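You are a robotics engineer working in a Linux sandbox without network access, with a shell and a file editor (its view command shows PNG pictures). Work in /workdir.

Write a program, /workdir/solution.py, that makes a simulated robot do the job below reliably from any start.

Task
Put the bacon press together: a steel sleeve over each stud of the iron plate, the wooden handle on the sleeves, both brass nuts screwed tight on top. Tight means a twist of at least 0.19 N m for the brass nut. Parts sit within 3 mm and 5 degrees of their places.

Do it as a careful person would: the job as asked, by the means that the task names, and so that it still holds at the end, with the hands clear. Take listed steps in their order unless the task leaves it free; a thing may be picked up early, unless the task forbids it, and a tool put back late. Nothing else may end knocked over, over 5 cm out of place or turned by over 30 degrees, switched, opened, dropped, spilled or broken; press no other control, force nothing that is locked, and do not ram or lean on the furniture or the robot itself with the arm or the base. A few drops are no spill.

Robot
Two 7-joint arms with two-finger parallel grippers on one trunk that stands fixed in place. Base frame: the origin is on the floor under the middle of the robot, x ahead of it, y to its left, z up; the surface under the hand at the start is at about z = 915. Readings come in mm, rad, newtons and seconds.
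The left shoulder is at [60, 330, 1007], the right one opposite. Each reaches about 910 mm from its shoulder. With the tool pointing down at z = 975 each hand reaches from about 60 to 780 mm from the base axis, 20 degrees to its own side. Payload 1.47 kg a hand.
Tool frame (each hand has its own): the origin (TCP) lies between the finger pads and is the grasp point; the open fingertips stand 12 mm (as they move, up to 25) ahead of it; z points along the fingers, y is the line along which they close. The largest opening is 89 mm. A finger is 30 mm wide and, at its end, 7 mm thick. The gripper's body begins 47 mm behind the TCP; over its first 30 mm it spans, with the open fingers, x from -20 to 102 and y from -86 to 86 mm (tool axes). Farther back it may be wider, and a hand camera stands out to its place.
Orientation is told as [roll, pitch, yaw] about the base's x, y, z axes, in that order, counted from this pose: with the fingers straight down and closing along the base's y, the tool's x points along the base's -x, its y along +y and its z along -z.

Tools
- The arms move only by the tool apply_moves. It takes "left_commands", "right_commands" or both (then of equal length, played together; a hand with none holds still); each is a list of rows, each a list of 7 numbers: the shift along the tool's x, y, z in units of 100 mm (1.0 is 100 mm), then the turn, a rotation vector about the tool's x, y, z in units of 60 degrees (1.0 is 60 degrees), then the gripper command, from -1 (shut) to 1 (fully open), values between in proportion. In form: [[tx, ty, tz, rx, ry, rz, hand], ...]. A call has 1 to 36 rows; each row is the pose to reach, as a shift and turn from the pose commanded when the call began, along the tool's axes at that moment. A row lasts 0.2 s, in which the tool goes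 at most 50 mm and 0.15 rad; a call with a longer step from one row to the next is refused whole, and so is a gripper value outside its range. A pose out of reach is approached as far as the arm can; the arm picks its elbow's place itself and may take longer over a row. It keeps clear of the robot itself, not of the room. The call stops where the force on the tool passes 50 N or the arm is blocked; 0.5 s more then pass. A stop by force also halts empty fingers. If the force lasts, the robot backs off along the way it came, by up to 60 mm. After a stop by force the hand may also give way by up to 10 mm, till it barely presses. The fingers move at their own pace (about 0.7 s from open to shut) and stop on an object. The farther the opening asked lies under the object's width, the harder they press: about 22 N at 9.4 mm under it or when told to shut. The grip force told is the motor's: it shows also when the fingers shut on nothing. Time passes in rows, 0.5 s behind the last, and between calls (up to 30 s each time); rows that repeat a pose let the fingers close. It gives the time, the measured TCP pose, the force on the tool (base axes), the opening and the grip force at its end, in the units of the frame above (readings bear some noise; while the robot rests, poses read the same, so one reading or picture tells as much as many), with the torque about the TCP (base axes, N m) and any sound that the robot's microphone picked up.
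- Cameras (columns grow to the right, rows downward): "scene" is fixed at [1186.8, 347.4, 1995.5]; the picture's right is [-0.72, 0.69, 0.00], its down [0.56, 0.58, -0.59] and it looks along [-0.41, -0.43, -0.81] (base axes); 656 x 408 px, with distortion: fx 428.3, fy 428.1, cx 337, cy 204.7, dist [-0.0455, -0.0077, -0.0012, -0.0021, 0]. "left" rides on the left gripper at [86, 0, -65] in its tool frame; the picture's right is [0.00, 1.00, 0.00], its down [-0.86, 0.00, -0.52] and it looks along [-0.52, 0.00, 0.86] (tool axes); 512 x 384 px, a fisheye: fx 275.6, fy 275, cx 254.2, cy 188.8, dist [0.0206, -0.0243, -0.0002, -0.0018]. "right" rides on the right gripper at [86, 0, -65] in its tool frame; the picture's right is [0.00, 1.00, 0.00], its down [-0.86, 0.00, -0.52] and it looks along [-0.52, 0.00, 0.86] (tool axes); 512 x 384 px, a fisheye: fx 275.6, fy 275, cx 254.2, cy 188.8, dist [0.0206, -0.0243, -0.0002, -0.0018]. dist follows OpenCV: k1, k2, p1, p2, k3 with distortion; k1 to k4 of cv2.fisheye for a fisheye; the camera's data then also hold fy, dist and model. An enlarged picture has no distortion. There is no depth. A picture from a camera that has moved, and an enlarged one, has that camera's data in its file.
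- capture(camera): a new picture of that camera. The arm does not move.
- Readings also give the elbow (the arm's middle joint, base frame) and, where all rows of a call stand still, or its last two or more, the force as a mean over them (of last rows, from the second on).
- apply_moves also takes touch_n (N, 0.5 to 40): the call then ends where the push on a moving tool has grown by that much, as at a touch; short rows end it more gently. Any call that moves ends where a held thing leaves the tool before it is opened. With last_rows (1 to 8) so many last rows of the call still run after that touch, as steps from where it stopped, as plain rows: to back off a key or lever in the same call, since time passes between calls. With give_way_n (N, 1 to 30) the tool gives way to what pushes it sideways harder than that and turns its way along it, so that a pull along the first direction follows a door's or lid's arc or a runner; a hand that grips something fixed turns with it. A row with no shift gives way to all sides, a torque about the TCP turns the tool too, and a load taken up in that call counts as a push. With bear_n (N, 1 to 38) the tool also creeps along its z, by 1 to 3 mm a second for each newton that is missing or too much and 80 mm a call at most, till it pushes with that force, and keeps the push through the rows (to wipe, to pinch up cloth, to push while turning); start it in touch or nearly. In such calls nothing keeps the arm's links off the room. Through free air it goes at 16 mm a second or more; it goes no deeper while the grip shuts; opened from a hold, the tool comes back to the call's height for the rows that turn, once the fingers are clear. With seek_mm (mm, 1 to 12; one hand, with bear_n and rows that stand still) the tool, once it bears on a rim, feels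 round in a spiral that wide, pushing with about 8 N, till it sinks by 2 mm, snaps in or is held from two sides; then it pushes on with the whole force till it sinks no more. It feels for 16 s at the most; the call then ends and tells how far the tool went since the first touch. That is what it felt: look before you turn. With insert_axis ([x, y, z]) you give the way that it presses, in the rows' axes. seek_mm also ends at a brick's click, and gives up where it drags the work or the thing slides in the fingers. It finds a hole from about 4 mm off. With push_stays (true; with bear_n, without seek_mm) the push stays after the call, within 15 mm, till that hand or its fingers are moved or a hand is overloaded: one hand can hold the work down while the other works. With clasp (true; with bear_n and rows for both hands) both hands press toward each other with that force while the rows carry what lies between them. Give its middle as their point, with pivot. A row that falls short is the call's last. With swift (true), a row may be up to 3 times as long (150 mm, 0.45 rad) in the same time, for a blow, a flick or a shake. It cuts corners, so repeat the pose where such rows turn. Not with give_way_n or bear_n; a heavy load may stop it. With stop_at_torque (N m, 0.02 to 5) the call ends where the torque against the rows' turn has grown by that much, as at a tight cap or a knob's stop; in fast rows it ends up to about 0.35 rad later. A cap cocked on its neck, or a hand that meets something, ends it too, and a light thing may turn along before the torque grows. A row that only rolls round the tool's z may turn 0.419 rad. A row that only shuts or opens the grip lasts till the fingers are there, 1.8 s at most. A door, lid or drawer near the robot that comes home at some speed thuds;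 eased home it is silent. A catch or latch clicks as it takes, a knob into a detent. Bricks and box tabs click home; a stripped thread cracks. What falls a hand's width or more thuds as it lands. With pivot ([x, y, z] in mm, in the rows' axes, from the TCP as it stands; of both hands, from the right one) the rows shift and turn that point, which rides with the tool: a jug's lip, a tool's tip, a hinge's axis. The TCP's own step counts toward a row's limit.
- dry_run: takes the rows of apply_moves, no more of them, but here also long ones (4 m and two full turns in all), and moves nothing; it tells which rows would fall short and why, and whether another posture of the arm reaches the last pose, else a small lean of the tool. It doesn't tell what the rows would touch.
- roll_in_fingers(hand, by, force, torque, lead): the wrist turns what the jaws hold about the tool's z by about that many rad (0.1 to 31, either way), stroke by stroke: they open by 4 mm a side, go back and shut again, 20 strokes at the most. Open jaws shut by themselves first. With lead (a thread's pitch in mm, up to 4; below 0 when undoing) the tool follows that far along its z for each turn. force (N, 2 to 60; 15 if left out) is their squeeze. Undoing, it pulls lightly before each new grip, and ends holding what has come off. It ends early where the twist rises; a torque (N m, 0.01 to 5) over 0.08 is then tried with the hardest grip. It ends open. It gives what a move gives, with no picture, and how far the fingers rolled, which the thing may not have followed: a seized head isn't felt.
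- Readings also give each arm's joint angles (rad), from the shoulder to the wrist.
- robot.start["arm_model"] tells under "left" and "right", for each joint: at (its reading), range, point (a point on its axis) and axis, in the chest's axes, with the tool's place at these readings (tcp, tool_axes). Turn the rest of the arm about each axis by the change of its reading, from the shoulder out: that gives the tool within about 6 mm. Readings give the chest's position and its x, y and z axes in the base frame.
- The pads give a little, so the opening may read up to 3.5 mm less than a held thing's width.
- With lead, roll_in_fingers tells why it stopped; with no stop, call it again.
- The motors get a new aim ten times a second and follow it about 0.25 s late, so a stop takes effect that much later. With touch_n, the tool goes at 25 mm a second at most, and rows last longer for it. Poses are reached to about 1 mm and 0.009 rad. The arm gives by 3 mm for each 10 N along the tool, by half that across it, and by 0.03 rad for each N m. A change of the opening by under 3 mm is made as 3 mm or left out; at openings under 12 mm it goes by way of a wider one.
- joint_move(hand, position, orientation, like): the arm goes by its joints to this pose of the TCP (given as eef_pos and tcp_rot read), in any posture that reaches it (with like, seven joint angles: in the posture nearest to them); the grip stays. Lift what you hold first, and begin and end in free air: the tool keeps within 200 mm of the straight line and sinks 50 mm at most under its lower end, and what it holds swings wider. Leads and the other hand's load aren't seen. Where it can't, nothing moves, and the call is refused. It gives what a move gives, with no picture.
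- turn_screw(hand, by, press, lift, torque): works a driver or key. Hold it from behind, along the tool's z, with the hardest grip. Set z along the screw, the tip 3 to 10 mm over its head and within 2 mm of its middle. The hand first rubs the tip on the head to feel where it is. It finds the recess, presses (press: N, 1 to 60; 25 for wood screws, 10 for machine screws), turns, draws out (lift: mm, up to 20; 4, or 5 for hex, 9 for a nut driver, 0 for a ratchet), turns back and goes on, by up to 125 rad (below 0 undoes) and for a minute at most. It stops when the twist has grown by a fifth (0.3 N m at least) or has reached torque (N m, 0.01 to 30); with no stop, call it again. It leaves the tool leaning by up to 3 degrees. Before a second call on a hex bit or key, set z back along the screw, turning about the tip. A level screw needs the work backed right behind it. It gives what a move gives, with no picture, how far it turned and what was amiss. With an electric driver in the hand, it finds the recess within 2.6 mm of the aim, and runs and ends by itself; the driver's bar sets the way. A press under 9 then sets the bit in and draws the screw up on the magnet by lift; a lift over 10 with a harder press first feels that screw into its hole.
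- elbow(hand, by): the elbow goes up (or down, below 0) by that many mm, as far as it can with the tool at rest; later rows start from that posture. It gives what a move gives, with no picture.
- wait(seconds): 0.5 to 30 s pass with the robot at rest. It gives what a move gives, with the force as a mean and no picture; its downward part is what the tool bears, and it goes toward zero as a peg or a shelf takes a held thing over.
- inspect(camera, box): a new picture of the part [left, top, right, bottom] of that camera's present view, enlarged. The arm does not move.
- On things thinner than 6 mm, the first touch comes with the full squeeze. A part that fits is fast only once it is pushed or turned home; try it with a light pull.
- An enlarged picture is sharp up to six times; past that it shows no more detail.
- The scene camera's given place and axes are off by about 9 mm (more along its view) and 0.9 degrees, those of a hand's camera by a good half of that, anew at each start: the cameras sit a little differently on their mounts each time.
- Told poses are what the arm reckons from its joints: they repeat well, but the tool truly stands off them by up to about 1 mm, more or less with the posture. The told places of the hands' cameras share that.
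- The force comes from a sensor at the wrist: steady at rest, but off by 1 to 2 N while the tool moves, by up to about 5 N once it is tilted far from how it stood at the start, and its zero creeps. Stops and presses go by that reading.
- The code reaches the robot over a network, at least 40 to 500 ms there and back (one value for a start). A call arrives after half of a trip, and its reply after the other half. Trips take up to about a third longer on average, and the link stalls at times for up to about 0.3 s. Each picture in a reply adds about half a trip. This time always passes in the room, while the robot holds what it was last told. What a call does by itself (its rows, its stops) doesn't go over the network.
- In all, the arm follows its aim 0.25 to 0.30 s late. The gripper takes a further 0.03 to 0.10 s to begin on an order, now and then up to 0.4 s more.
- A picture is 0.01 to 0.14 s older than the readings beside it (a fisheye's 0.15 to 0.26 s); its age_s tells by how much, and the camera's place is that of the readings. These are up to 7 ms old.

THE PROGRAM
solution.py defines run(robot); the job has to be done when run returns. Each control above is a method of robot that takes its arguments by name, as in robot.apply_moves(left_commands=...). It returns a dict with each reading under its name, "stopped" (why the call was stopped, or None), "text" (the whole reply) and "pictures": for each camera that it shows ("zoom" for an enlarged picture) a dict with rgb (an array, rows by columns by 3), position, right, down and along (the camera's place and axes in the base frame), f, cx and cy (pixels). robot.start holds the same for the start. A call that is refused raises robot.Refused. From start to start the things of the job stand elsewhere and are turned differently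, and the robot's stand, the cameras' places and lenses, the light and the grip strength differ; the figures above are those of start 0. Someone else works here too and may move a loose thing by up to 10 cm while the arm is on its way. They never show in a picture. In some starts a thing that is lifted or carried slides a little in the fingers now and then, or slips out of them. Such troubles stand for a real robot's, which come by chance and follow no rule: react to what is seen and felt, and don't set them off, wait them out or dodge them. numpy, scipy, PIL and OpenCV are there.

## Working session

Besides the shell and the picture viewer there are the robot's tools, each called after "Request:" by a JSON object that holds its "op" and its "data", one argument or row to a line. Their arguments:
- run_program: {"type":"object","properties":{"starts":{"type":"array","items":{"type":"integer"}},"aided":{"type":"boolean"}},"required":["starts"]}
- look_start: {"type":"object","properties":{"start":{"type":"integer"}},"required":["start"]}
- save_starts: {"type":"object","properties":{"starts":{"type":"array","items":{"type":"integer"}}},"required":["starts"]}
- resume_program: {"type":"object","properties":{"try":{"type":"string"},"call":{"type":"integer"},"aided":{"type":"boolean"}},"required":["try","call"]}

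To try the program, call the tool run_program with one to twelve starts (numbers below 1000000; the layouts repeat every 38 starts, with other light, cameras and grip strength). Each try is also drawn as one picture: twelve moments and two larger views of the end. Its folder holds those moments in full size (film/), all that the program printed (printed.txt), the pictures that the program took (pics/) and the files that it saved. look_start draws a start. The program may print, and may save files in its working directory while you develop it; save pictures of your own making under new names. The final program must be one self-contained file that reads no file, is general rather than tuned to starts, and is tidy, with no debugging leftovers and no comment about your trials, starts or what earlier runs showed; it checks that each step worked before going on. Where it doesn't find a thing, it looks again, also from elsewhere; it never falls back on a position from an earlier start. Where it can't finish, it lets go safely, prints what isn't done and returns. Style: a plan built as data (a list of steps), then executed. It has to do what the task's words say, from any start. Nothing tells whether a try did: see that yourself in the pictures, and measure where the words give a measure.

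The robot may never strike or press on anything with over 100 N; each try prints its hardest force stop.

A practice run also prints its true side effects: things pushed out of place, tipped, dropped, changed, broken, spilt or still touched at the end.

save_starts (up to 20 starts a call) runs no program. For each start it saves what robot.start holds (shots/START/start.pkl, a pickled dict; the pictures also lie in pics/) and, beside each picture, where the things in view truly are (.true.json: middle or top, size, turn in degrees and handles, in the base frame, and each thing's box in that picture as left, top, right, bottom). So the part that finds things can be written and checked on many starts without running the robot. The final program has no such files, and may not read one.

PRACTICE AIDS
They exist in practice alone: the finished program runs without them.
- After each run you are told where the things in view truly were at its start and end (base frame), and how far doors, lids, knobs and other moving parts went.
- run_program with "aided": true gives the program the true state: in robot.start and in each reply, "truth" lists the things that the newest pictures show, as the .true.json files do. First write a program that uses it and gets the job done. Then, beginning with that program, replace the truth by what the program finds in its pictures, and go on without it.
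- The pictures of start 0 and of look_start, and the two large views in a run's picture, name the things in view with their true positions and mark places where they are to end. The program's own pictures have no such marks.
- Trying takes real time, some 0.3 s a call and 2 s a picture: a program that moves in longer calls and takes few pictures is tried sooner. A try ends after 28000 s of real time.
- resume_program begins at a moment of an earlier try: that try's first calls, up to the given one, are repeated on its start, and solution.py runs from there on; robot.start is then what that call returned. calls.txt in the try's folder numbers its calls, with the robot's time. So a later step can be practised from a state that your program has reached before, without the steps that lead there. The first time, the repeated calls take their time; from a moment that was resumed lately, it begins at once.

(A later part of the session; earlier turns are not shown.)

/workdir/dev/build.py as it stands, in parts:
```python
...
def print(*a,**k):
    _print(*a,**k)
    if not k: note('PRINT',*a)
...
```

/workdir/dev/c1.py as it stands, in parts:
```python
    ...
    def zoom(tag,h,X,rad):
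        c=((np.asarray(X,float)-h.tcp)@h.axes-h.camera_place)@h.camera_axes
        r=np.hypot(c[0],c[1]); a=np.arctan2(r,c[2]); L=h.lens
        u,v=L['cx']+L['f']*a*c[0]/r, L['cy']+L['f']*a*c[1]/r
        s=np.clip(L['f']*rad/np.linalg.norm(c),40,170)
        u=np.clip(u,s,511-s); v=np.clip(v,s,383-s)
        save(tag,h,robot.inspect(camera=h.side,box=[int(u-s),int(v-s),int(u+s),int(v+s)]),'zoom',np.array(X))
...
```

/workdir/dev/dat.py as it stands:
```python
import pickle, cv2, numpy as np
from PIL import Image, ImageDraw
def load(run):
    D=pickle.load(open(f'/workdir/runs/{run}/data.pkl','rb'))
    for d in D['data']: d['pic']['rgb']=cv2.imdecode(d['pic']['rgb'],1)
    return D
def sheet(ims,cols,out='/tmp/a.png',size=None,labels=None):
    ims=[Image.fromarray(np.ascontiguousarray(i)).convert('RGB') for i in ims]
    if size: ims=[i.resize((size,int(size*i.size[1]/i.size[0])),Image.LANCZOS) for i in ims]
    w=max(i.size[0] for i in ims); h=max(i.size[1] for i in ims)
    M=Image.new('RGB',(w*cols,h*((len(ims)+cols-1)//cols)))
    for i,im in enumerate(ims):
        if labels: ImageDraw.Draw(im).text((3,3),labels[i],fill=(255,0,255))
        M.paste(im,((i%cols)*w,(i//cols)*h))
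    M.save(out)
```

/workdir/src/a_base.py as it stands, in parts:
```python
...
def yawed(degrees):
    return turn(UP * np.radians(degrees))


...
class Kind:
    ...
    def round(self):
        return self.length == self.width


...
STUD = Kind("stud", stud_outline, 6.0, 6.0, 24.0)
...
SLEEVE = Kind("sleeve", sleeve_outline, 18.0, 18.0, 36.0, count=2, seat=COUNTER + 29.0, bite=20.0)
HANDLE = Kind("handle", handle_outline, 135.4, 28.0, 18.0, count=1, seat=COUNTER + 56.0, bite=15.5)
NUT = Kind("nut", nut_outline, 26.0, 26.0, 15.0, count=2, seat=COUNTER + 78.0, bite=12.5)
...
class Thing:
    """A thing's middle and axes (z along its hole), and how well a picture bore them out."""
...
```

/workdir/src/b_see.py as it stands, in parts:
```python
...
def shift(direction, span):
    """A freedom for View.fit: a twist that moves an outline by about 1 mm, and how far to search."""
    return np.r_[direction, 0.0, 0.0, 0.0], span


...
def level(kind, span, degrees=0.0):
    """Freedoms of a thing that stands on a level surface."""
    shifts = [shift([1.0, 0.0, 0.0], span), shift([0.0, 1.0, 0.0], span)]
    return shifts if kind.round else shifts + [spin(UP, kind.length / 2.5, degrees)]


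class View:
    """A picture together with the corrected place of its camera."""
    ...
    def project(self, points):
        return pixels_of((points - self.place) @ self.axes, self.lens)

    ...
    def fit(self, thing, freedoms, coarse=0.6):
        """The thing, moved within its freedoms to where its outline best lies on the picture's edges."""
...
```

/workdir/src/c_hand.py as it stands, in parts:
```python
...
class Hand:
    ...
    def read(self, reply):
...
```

```bash
cd /workdir && cat > dev/t14.py <<'E'
import sys; sys.path.insert(0,'/workdir/dev')
from dat import *
from scipy.spatial.transform import Rotation as R
np.set_printoptions(precision=2,suppress=True,linewidth=160)
for run in('016_start1','016_start8'):
  D=load(run); print(run)
  for side in('left','right'):
    ref=None
    for d in D['data']:
        if d['side']!=side: continue
        p=d['pic']; A=np.array([p['right'],p['down'],p['along']]).T
        off=(np.array(p['position'])-d['tcp'])@d['axes']; M=d['axes'].T@A
        if ref is None: ref=M
        print(side[0],d['tag'][:8].ljust(8),d['tcp'],off,1000*R.from_matrix(M@ref.T).as_rotvec())
E
python dev/t14.py | head -60; cat start0/pics/000_left.json start0/pics/000_right.json
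```

```text
016_start1
l surveyA  [ 389.7  190.7 1189.8] [ 87.8    0.01 -64.7 ] [ 0.  0. -0.]
l surveyB  [ 590.4  189.  1129.8] [ 87.62   0.39 -65.29] [2.61 0.17 0.55]
l cal stee [ 455.   -86.6 1055.5] [ 87.47   0.73 -64.45] [ 2.68  1.45 -0.61]
l shut     [ 455.   -86.6 1055.5] [ 87.37   0.72 -64.25] [ 2.61  1.63 -0.78]
l open     [ 455.   -86.3 1055.4] [ 87.47   0.5  -64.55] [ 0.93  1.35 -0.91]
l half     [ 455.   -86.3 1055.4] [ 87.47   0.5  -64.45] [ 0.93  1.35 -0.91]
l cal stee [ 491.8  -83.8 1146.4] [ 87.46   0.57 -64.66] [ 1.84 -0.14  0.25]
l cal stee [ 498.8  -98.  1054.3] [ 86.32   1.34 -64.78] [ 0.63  2.09 -1.22]
l cal stee [ 417.9  -58.  1056.2] [ 86.27   1.51 -64.2 ] [-1.26  1.01 -0.18]
l cal stee [ 453.8  -87.2 1055.9] [ 84.95   0.33 -64.87] [-0.67 -0.33  0.66]
l cal stee [ 422.6  -53.  1050.9] [ 84.95   0.52 -65.12] [-0.12  0.08  0.31]
l cal stee [ 412.2  -42.8 1055.8] [ 84.92   0.38 -65.  ] [0.8  0.49 0.23]
l cal stee [ 454.8  -87.4 1055.8] [ 85.15  -0.95 -64.3 ] [ 1.02 -0.87  0.73]
l hover st [ 539.6   14.2 1039.8] [ 84.99   0.35 -64.87] [0.98 0.05 0.76]
l hover wo [ 505.   141.1 1038.8] [ 85.34   0.88 -64.65] [ 0.17 -1.93  0.27]
l stud     [ 598.1    6.9 1032.1] [ 84.5    0.01 -64.93] [ 0.72 -0.95 -0.4 ]
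l plate    [ 598.1    6.9 1032.1] [ 84.42  -0.08 -64.86] [ 0.66 -0.95 -0.39]
l stud     [ 629.     9.4 1040.8] [ 85.65   1.15 -64.83] [ 0.87  0.46 -0.72]
r surveyA  [ 390.3 -190.2 1190.1] [ 85.93  -0.54 -64.23] [ 0. -0.  0.]
r surveyB  [ 590.  -190.9 1130.7] [ 85.84  -0.21 -64.33] [1.5  0.99 0.61]
r cal bras [ 493.8 -146.  1033.5] [ 85.5    0.09 -64.16] [ 3.95 -0.68 -3.08]
r shut     [ 493.8 -146.  1033.5] [ 85.51   0.09 -64.76] [ 3.68 -0.29 -2.79]
r open     [ 494.  -146.1 1034.3] [ 85.55   0.04 -64.43] [ 1.05  1.45 -0.88]
r half     [ 494.  -146.1 1034.3] [ 85.55   0.04 -64.43] [ 1.05  1.45 -0.88]
r cal bras [ 529.4 -164.2 1129.9] [ 85.78  -0.04 -64.1 ] [ 1.24  0.6  -0.36]
r cal bras [ 449.7 -158.4 1035.4] [ 85.97   0.72 -64.3 ] [ 3.29 -0.68 -0.1 ]
r cal bras [ 539.7 -153.7 1034. ] [ 86.34   0.94 -64.57] [ 2.24 -0.17  1.26]
r cal bras [ 493.6 -146.1 1035.1] [ 86.86   0.61 -64.53] [ 1.69 -1.39 -0.19]
r cal bras [ 451.  -164.2 1029.9] [ 86.57   0.31 -64.25] [ 0.78  0.1  -0.38]
r cal bras [ 439.  -168.7 1035.7] [ 86.61   0.84 -64.34] [ 2.01 -0.22 -0.04]
r cal bras [ 494.5 -146.5 1034.2] [ 87.05  -0.02 -64.16] [-0.44 -0.95 -1.24]
r hover br [ 493.6 -146.  1040.4] [ 86.81   0.27 -64.3 ] [ 1.22 -0.73 -1.17]
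r hover br [ 468.6  -35.9 1039.2] [ 86.62   0.61 -64.4 ] [ 1.44 -0.66 -0.39]
r hover st [ 454.   -87.1 1040.1] [ 86.59   0.56 -64.16] [ 1.63 -2.11  0.08]
r stud     [ 606.3 -113.  1033.2] [ 86.69   0.43 -64.27] [ 0.74 -0.45 -0.09]
r plate    [ 606.3 -113.  1033.2] [ 86.63   0.43 -64.08] [ 0.67 -0.58 -0.25]
r stud     [ 636.3 -118.1 1041.5] [ 85.93   0.82 -64.34] [3.34 0.22 0.15]
r stud     [ 655.1 -111.  1041.7] [ 85.81   0.15 -64.63] [ 1.13 -0.45 -0.21]
016_start8
l surveyA  [ 389.7  190.6 1189.7] [ 85.2   -1.49 -64.95] [-0. -0. -0.]
l surveyB  [ 590.5  189.3 1129.9] [ 85.43  -1.3  -64.51] [ 2.11 -1.54 -1.41]
l cal stee [ 530.8  -27.1 1055.7] [ 85.7   -1.15 -64.9 ] [ 2.04  0.19 -1.06]
l shut     [ 530.8  -27.1 1055.7] [ 85.68  -1.05 -64.7 ] [ 2.1   0.2  -1.23]
l open     [ 530.7  -26.8 1055.9] [ 85.73  -1.38 -64.6 ] [ 0.14  0.13 -1.37]
l half     [ 530.7  -26.7 1055.9] [ 85.75  -1.47 -64.6 ] [ 0.15  0.04 -1.38]
l cal stee [ 561.1  -19.2 1127.2] [ 85.7   -1.69 -64.5 ] [-0.84  0.47 -1.06]
l cal stee [ 577.3  -29.6 1056.1] [ 87.18  -0.92 -64.68] [1.57 0.3  0.18]
l cal stee [ 491.9   -3.9 1056. ] [ 86.8   -1.47 -64.7 ] [ 0.6   1.16 -1.66]
l cal stee [ 532.3  -25.6 1055.4] [ 88.09   0.6  -64.68] [ 0.03  2.1  -0.29]
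l cal stee [ 494.5    1.7 1051. ] [ 87.74  -0.08 -63.99] [ 1.07  1.47 -1.  ]
l cal stee [ 484.2   10.6 1055.8] [ 87.88   0.12 -64.44] [ 0.32  1.05 -1.85]
l cal stee [ 532.3  -26.3 1056.3] [ 86.58   1.63 -64.45] [-0.31  2.17  0.74]
l hover st [ 692.2  224.5 1039.7] [ 87.52   1.14 -64.13] [ 0.21  1.34 -0.34]
l hover wo [ 522.3  103.6 1039.4] [ 87.85  -0.99 -64.24] [ 1.35  1.26 -1.79]
l stud     [ 619.7   51.9 1032.1] [ 87.52   0.73 -63.82] [-0.14  1.09  0.13]
l plate    [ 619.7   51.9 1032.1] [ 87.43   0.77 -63.86] [-0.27  1.1   0.3 ]
l stud     [ 651.3   55.8 1042.3] [ 87.52  -0.64 -64.3 ] [1.22 0.46 0.  ]
r surveyA  [ 390. -190. 1190.] [ 86.87   0.63 -64.37] [0. 0. 0.]
r surveyB  [ 589.9 -189.7 1129.6] [ 87.16   0.69 -64.6 ] [-0.72  1.24  2.03]
{"position": [265.4, 170.8, 1288.6], "right": [-0.0004, 1.0, 0.0001], "down": [0.8549, 0.0003, 0.5188], "along": [0.5189, 0.0003, -0.8549], "f": 275.6, "cx": 254.2, "cy": 188.8, "fy": 275.0, "dist": [0.0206, -0.0243, -0.0002, -0.0018], "model": "fisheye", "age_s": 0.169}{"position": [285.7, -121.0, 1258.8], "right": [0.0019, 1.0, -0.0017], "down": [0.8561, -0.0007, 0.5167], "along": [0.5167, -0.0024, -0.8561], "f": 275.6, "cx": 254.2, "cy": 188.8, "fy": 275.0, "dist": [0.0206, -0.0243, -0.0002, -0.0018], "model": "fisheye", "age_s": 0.215}
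```

```bash
cd /workdir && cat > dev/t15.py <<'E'
import sys,glob,os; sys.path.insert(0,'/workdir/dev')
from dat import *
from scipy.spatial.transform import Rotation as R
np.set_printoptions(precision=2,suppress=True,linewidth=160)
for run in sorted(glob.glob('/workdir/runs/01[56]*')):
  run=os.path.basename(run); D=load(run)
  for side in('left','right'):
    A=[];b=[];Ms=[]
    for d in D['data']:
        if d['side']!=side: continue
        p=d['pic']; C=np.array([p['right'],p['down'],p['along']]).T
        Ms.append(d['axes'].T@C)
    M=R.from_matrix(Ms).mean().as_matrix()
    for d in D['data']:
        if d['side']!=side: continue
        p=d['pic']; C=np.array([p['right'],p['down'],p['along']]).T
        A.append(np.c_[C@M.T,np.eye(3)]); b.append(np.array(p['position'])-d['tcp']-C@M.T@[86,0,-65])
    A=np.vstack(A); b=np.concatenate(b)
    x=np.linalg.lstsq(np.vstack([A,0.05*np.eye(6)]),np.r_[b,np.zeros(6)],rcond=None)[0]
    print(run[4:],side[0],'m',x[:3],'d',x[3:],'res',(b-A@x).reshape(-1,3).std(0),'d only',b.reshape(-1,3).std(0),'first',b[:3],'along',M[:,2]*100)
E
python dev/t15.py
```

```text
start0 l m [ 0.28 -0.16  0.2 ] d [-0.02 -1.8  -0.19] res [0.19 0.42 0.23] d only [0.3  0.45 0.24] first [-0.42 -1.71 -0.19] along [-51.65  -0.09  85.63]
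start0 r m [0.37 0.12 0.28] d [-0.13  0.69 -0.33] res [0.18 0.23 0.23] d only [0.4  0.27 0.22] first [-0.16  1.32 -0.57] along [-51.75  -0.06  85.57]
start2 l m [ 0.51 -0.05  0.58] d [-1.61  1.37  0.19] res [0.21 0.21 0.21] d only [0.53 0.24 0.19] first [-2.11  1.5  -0.48] along [-51.81   0.02  85.53]
start2 r m [0.16 0.08 0.43] d [ 0.82 -0.27 -0.23] res [0.1  0.25 0.2 ] d only [0.14 0.29 0.2 ] first [ 0.83 -0.2  -0.79] along [-51.62   0.02  85.65]
start4 l m [ 0.35 -0.11  0.38] d [-1.02 -1.28 -0.06] res [0.19 0.17 0.21] d only [0.39 0.2  0.2 ] first [-1.16 -1.62 -0.25] along [-51.65   0.06  85.63]
start4 r m [0.36 0.11 0.61] d [ 0.25  0.52 -0.06] res [0.18 0.22 0.23] d only [0.4  0.24 0.23] first [-0.65  1.14 -0.77] along [-51.77   0.    85.56]
start5 l m [ 0.4  -0.23  0.58] d [ 0.58 -1.51  0.05] res [0.17 0.27 0.35] d only [0.43 0.29 0.37] first [ 0.08 -1.62 -0.26] along [-51.78   0.17  85.55]
start5 r m [0.36 0.03 0.68] d [-0.7   0.83 -0.14] res [0.19 0.16 0.22] d only [0.41 0.17 0.23] first [-1.22  0.83 -0.88] along [-51.7   -0.01  85.6 ]
start1 l m [ 0.23 -0.12 -0.15] d [-1.37  0.54 -0.58] res [0.11 0.18 0.25] d only [0.25 0.21 0.25] first [-1.78  0.05 -0.28] along [-51.7    0.04  85.6 ]
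start1 r m [0.32 0.06 0.42] d [ 0.55 -0.29 -0.22] res [0.11 0.14 0.17] d only [0.28 0.22 0.18] first [ 0.05 -0.47 -0.79] along [-51.73  -0.04  85.58]
start11 l m [ 0.33 -0.09  0.21] d [ 1.71 -0.45 -0.16] res [0.18 0.22 0.17] d only [0.34 0.24 0.19] first [ 0.99 -1.18 -0.45] along [-51.76  -0.01  85.56]
start11 r m [ 0.39 -0.13  0.72] d [-0.94  0.32  0.07] res [0.14 0.27 0.25] d only [0.34 0.41 0.24] first [-1.36  0.41 -0.31] along [-51.69  -0.02  85.61]
start12 l m [ 0.25  0.04 -0.24] d [-0.6   1.52 -0.66] res [0.11 0.18 0.17] d only [0.2  0.22 0.19] first [-0.8  1.6 -0.3] along [-51.71   0.09  85.59]
start12 r m [0.31 0.03 0.12] d [ 0.32 -0.79 -0.63] res [0.13 0.24 0.31] d only [0.27 0.28 0.31] first [ 0.07 -0.03 -1.25] along [-51.74  -0.05  85.57]
start15 l m [0.36 0.09 0.51] d [-1.16 -0.64  0.17] res [0.25 0.26 0.24] d only [0.39 0.33 0.23] first [-1.59 -0.94 -0.4 ] along [-51.74   0.01  85.57]
start15 r m [0.24 0.03 0.53] d [ 0.47  0.41 -0.13] res [0.19 0.2  0.2 ] d only [0.33 0.21 0.19] first [ 0.35  0.57 -0.77] along [-51.7    0.02  85.6 ]
start17 l m [0.35 0.   0.63] d [ 1.29 -0.12  0.46] res [0.12 0.18 0.58] d only [0.38 0.25 0.56] first [ 0.96 -0.06  0.06] along [-51.74  -0.05  85.57]
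start17 r m [ 0.35 -0.05  0.58] d [-0.59 -0.06  0.02] res [0.17 0.21 0.23] d only [0.4  0.25 0.19] first [-0.72 -0.21 -0.39] along [-51.71   0.11  85.59]
start18 l m [0.26 0.11 0.51] d [-0.49  1.75  0.12] res [0.21 0.24 0.42] d only [0.29 0.32 0.42] first [-1.04  1.57 -0.36] along [-51.73  -0.    85.58]
start18 r m [ 0.4  -0.03  0.74] d [ 0.34 -0.83  0.02] res [0.18 0.19 0.23] d only [0.43 0.23 0.19] first [-0.1  -0.86 -0.6 ] along [-51.71   0.08  85.59]
start21 l m [ 0.37 -0.13  0.18] d [-0.77 -1.89 -0.23] res [0.14 0.22 0.2 ] d only [0.33 0.29 0.19] first [-1.13 -2.33 -0.16] along [-51.71   0.07  85.59]
start21 r m [0.33 0.04 0.42] d [ 0.28  1.04 -0.36] res [0.14 0.21 0.17] d only [0.37 0.17 0.18] first [-0.17  1.65 -0.49] along [-51.75   0.09  85.57]
start24 l m [-2.29 -0.01  4.58] d [ 1.07 -0.95 -0.04] res [0.15 0.19 0.39] d only [1.69 0.74 0.66] first [ 3.31 -0.7  -4.46] along [-51.74   0.01  85.57]
start24 r m [0.37 0.1  0.68] d [-0.67  0.53  0.02] res [0.16 0.23 0.16] d only [0.37 0.29 0.18] first [-0.88  0.21 -0.24] along [-51.69  -0.    85.61]
start6 l m [0.36 0.01 0.35] d [-2.07  0.43 -0.12] res [0.18 0.12 0.2 ] d only [0.38 0.18 0.18] first [-2.63  0.73 -0.43] along [-51.8    0.07  85.54]
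start6 r m [ 0.34  0.08 -0.09] d [ 0.97  0.04 -0.66] res [0.16 0.23 0.28] d only [0.33 0.25 0.28] first [ 0.31  0.17 -0.47] along [-51.64   0.06  85.64]
start7 l m [-0.56 -0.06  1.76] d [-1.46  1.2  -0.04] res [0.23 0.18 0.24] d only [0.51 0.29 0.25] first [-1.02  1.17 -1.72] along [-51.67  -0.01  85.62]
start7 r m [0.34 0.07 0.54] d [ 0.6  -0.73 -0.15] res [0.15 0.15 0.19] d only [0.34 0.2  0.2 ] first [ 0.22 -0.6  -1.09] along [-51.8   -0.11  85.54]
start8 l m [0.31 0.01 0.48] d [ 1.01 -1.22  0.09] res [0.16 0.19 0.23] d only [0.37 0.2  0.21] first [ 0.86 -1.51 -0.  ] along [-51.72  -0.05  85.59]
start8 r m [0.35 0.02 0.1 ] d [-0.55  0.52 -0.61] res [0.16 0.2  0.18] d only [0.34 0.21 0.19] first [-0.78  0.75 -0.5 ] along [-51.71   0.01  85.59]
start9 l m [ 0.43  0.03 -0.13] d [-1.93 -0.37 -0.46] res [0.13 0.22 0.24] d only [0.35 0.31 0.22] first [-2.46 -0.57 -0.18] along [-51.71  -0.04  85.59]
start9 r m [ 0.27 -0.01  0.18] d [ 1.06  0.34 -0.58] res [0.22 0.21 0.19] d only [0.29 0.26 0.18] first [ 0.51  0.31 -0.62] along [-51.71  -0.05  85.59]
```

```bash
cd /workdir && python - <<'E'
import sys,glob,json; sys.path.insert(0,'dev')
from dat import *
ims=[];labs=[]
for f in sorted(glob.glob('runs/018_start10/pics/*zoom.json')):
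    j=json.load(open(f)); n=int(f.split('/')[-1][:3])
    if j['position'][2]<1140 and n>150:
        ims.append(cv2.imread(f[:-4]+'png')[...,::-1]); labs.append(str(n))
print(labs)
sheet(ims[:20],5,size=256,labels=labs)
E
```

```text
['166', '191', '216', '220', '223', '224', '252', '256', '260', '261', '290', '294', '318', '322', '325', '326', '354', '358', '361', '362', '379', '381', '398', '400', '409', '411', '427', '429']
```

View /tmp/a.png

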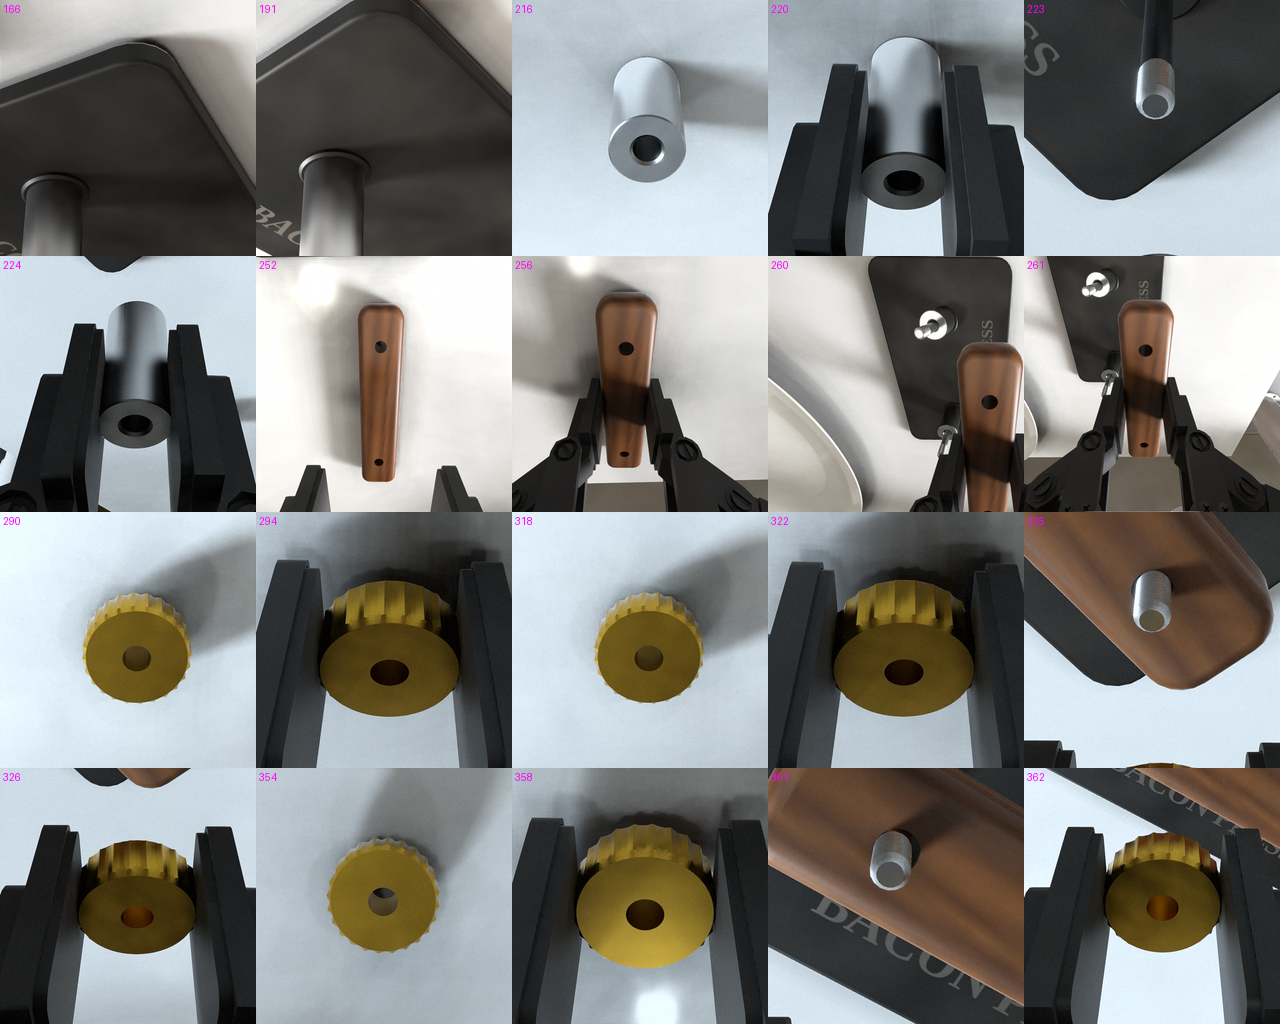

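```bash
cd /workdir && cat > dev/t16.py <<'E'
import sys,glob,os,pickle,time,json
exec(open('/workdir/src/a_base.py').read()+open('/workdir/src/b_see.py').read())
sys.path.insert(0,'/workdir/dev')
from dat import *
np.set_printoptions(precision=2,suppress=True,linewidth=160)
cal=pickle.load(open('/tmp/cal.pkl','rb'))
out={}
for run in sorted(glob.glob('/workdir/runs/01[56]*')):
    run=os.path.basename(run); D=load(run)
    for d in D['data']:
        tag=d['tag']
        if not(tag.startswith('hover') or tag.startswith('cal') or tag=='stud'): continue
        k=NUT if 'nut' in tag else SLEEVE if 'sleeve' in tag else HANDLE if 'handle' in tag else STUD
        v=View(d['pic'],cal[run,d['side']][0][:6])
        if k is STUD:
            T=[t for t in d['truth'] if 'plate' in t['name']]
            if not T: continue
            C=[np.r_[(np.array(T[0]['centre'])+s*45*yawed(T[0]['yaw'])[:,0])[:2],992] for s in(1,-1)]; ax=np.eye(3)
            c=min(C,key=lambda c:np.linalg.norm(v.project(c)-256))
        else:
            T=[t for t in d['truth'] if k.name in t['name']]
            if not T: continue
            t=min(T,key=lambda t:np.linalg.norm(v.project(np.array(t['centre'],float))-256))
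            c=np.r_[t['centre'][:2],915+k.height/2]; ax=yawed(t['yaw'])
        f=v.fit(Thing(k,c,ax),level(k,6,2),0.6)
        sight=(v.place-f.centre)/(v.place-f.centre)[2]
        g=v.fit(f,level(k,0.5,0.3)+[shift(sight*6,1.0)],0.3)
        if f.score>0.9: out.setdefault((k.name,tag[:3]),[]).append((g.centre[2]-f.centre[2],(g.centre[2]-f.centre[2])/(v.place[2]-f.centre[2]-k.height/2)*100,f.score,g.score))
for k,a in out.items():
    a=np.array(a); print(k,len(a),'dz mean',a.mean(0),'sd',a.std(0)[:2],'min score',a[:,2].min().round(2)); 
    if k[0]=='handle': print(a[:,0])
E
time python dev/t16.py
```

```text
('sleeve', 'cal') 128 dz mean [2.46 1.33 1.7  1.79] sd [2.09 1.12] min score 1.23
('nut', 'hov') 32 dz mean [3.51 1.96 1.56 2.05] sd [0.77 0.4 ] min score 1.11
('sleeve', 'hov') 32 dz mean [1.93 1.18 1.74 1.79] sd [1.91 1.14] min score 1.15
('handle', 'hov') 16 dz mean [-0.19 -0.1   2.09  2.13] sd [0.8  0.41] min score 1.9
[ 0.53  0.49  0.33  0.93  0.9  -0.47  0.14  0.   -1.47  0.04 -1.17 -1.42 -1.5  -0.61 -0.    0.21]
('stud', 'stu') 91 dz mean [-0.15 -0.13  1.97  1.95] sd [0.88 0.82] min score 1.6
('nut', 'cal') 128 dz mean [3.4  1.89 1.6  2.08] sd [0.7  0.43] min score 1.2
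real	0m49.577s
user	0m42.532s
sys	0m0.400s
```

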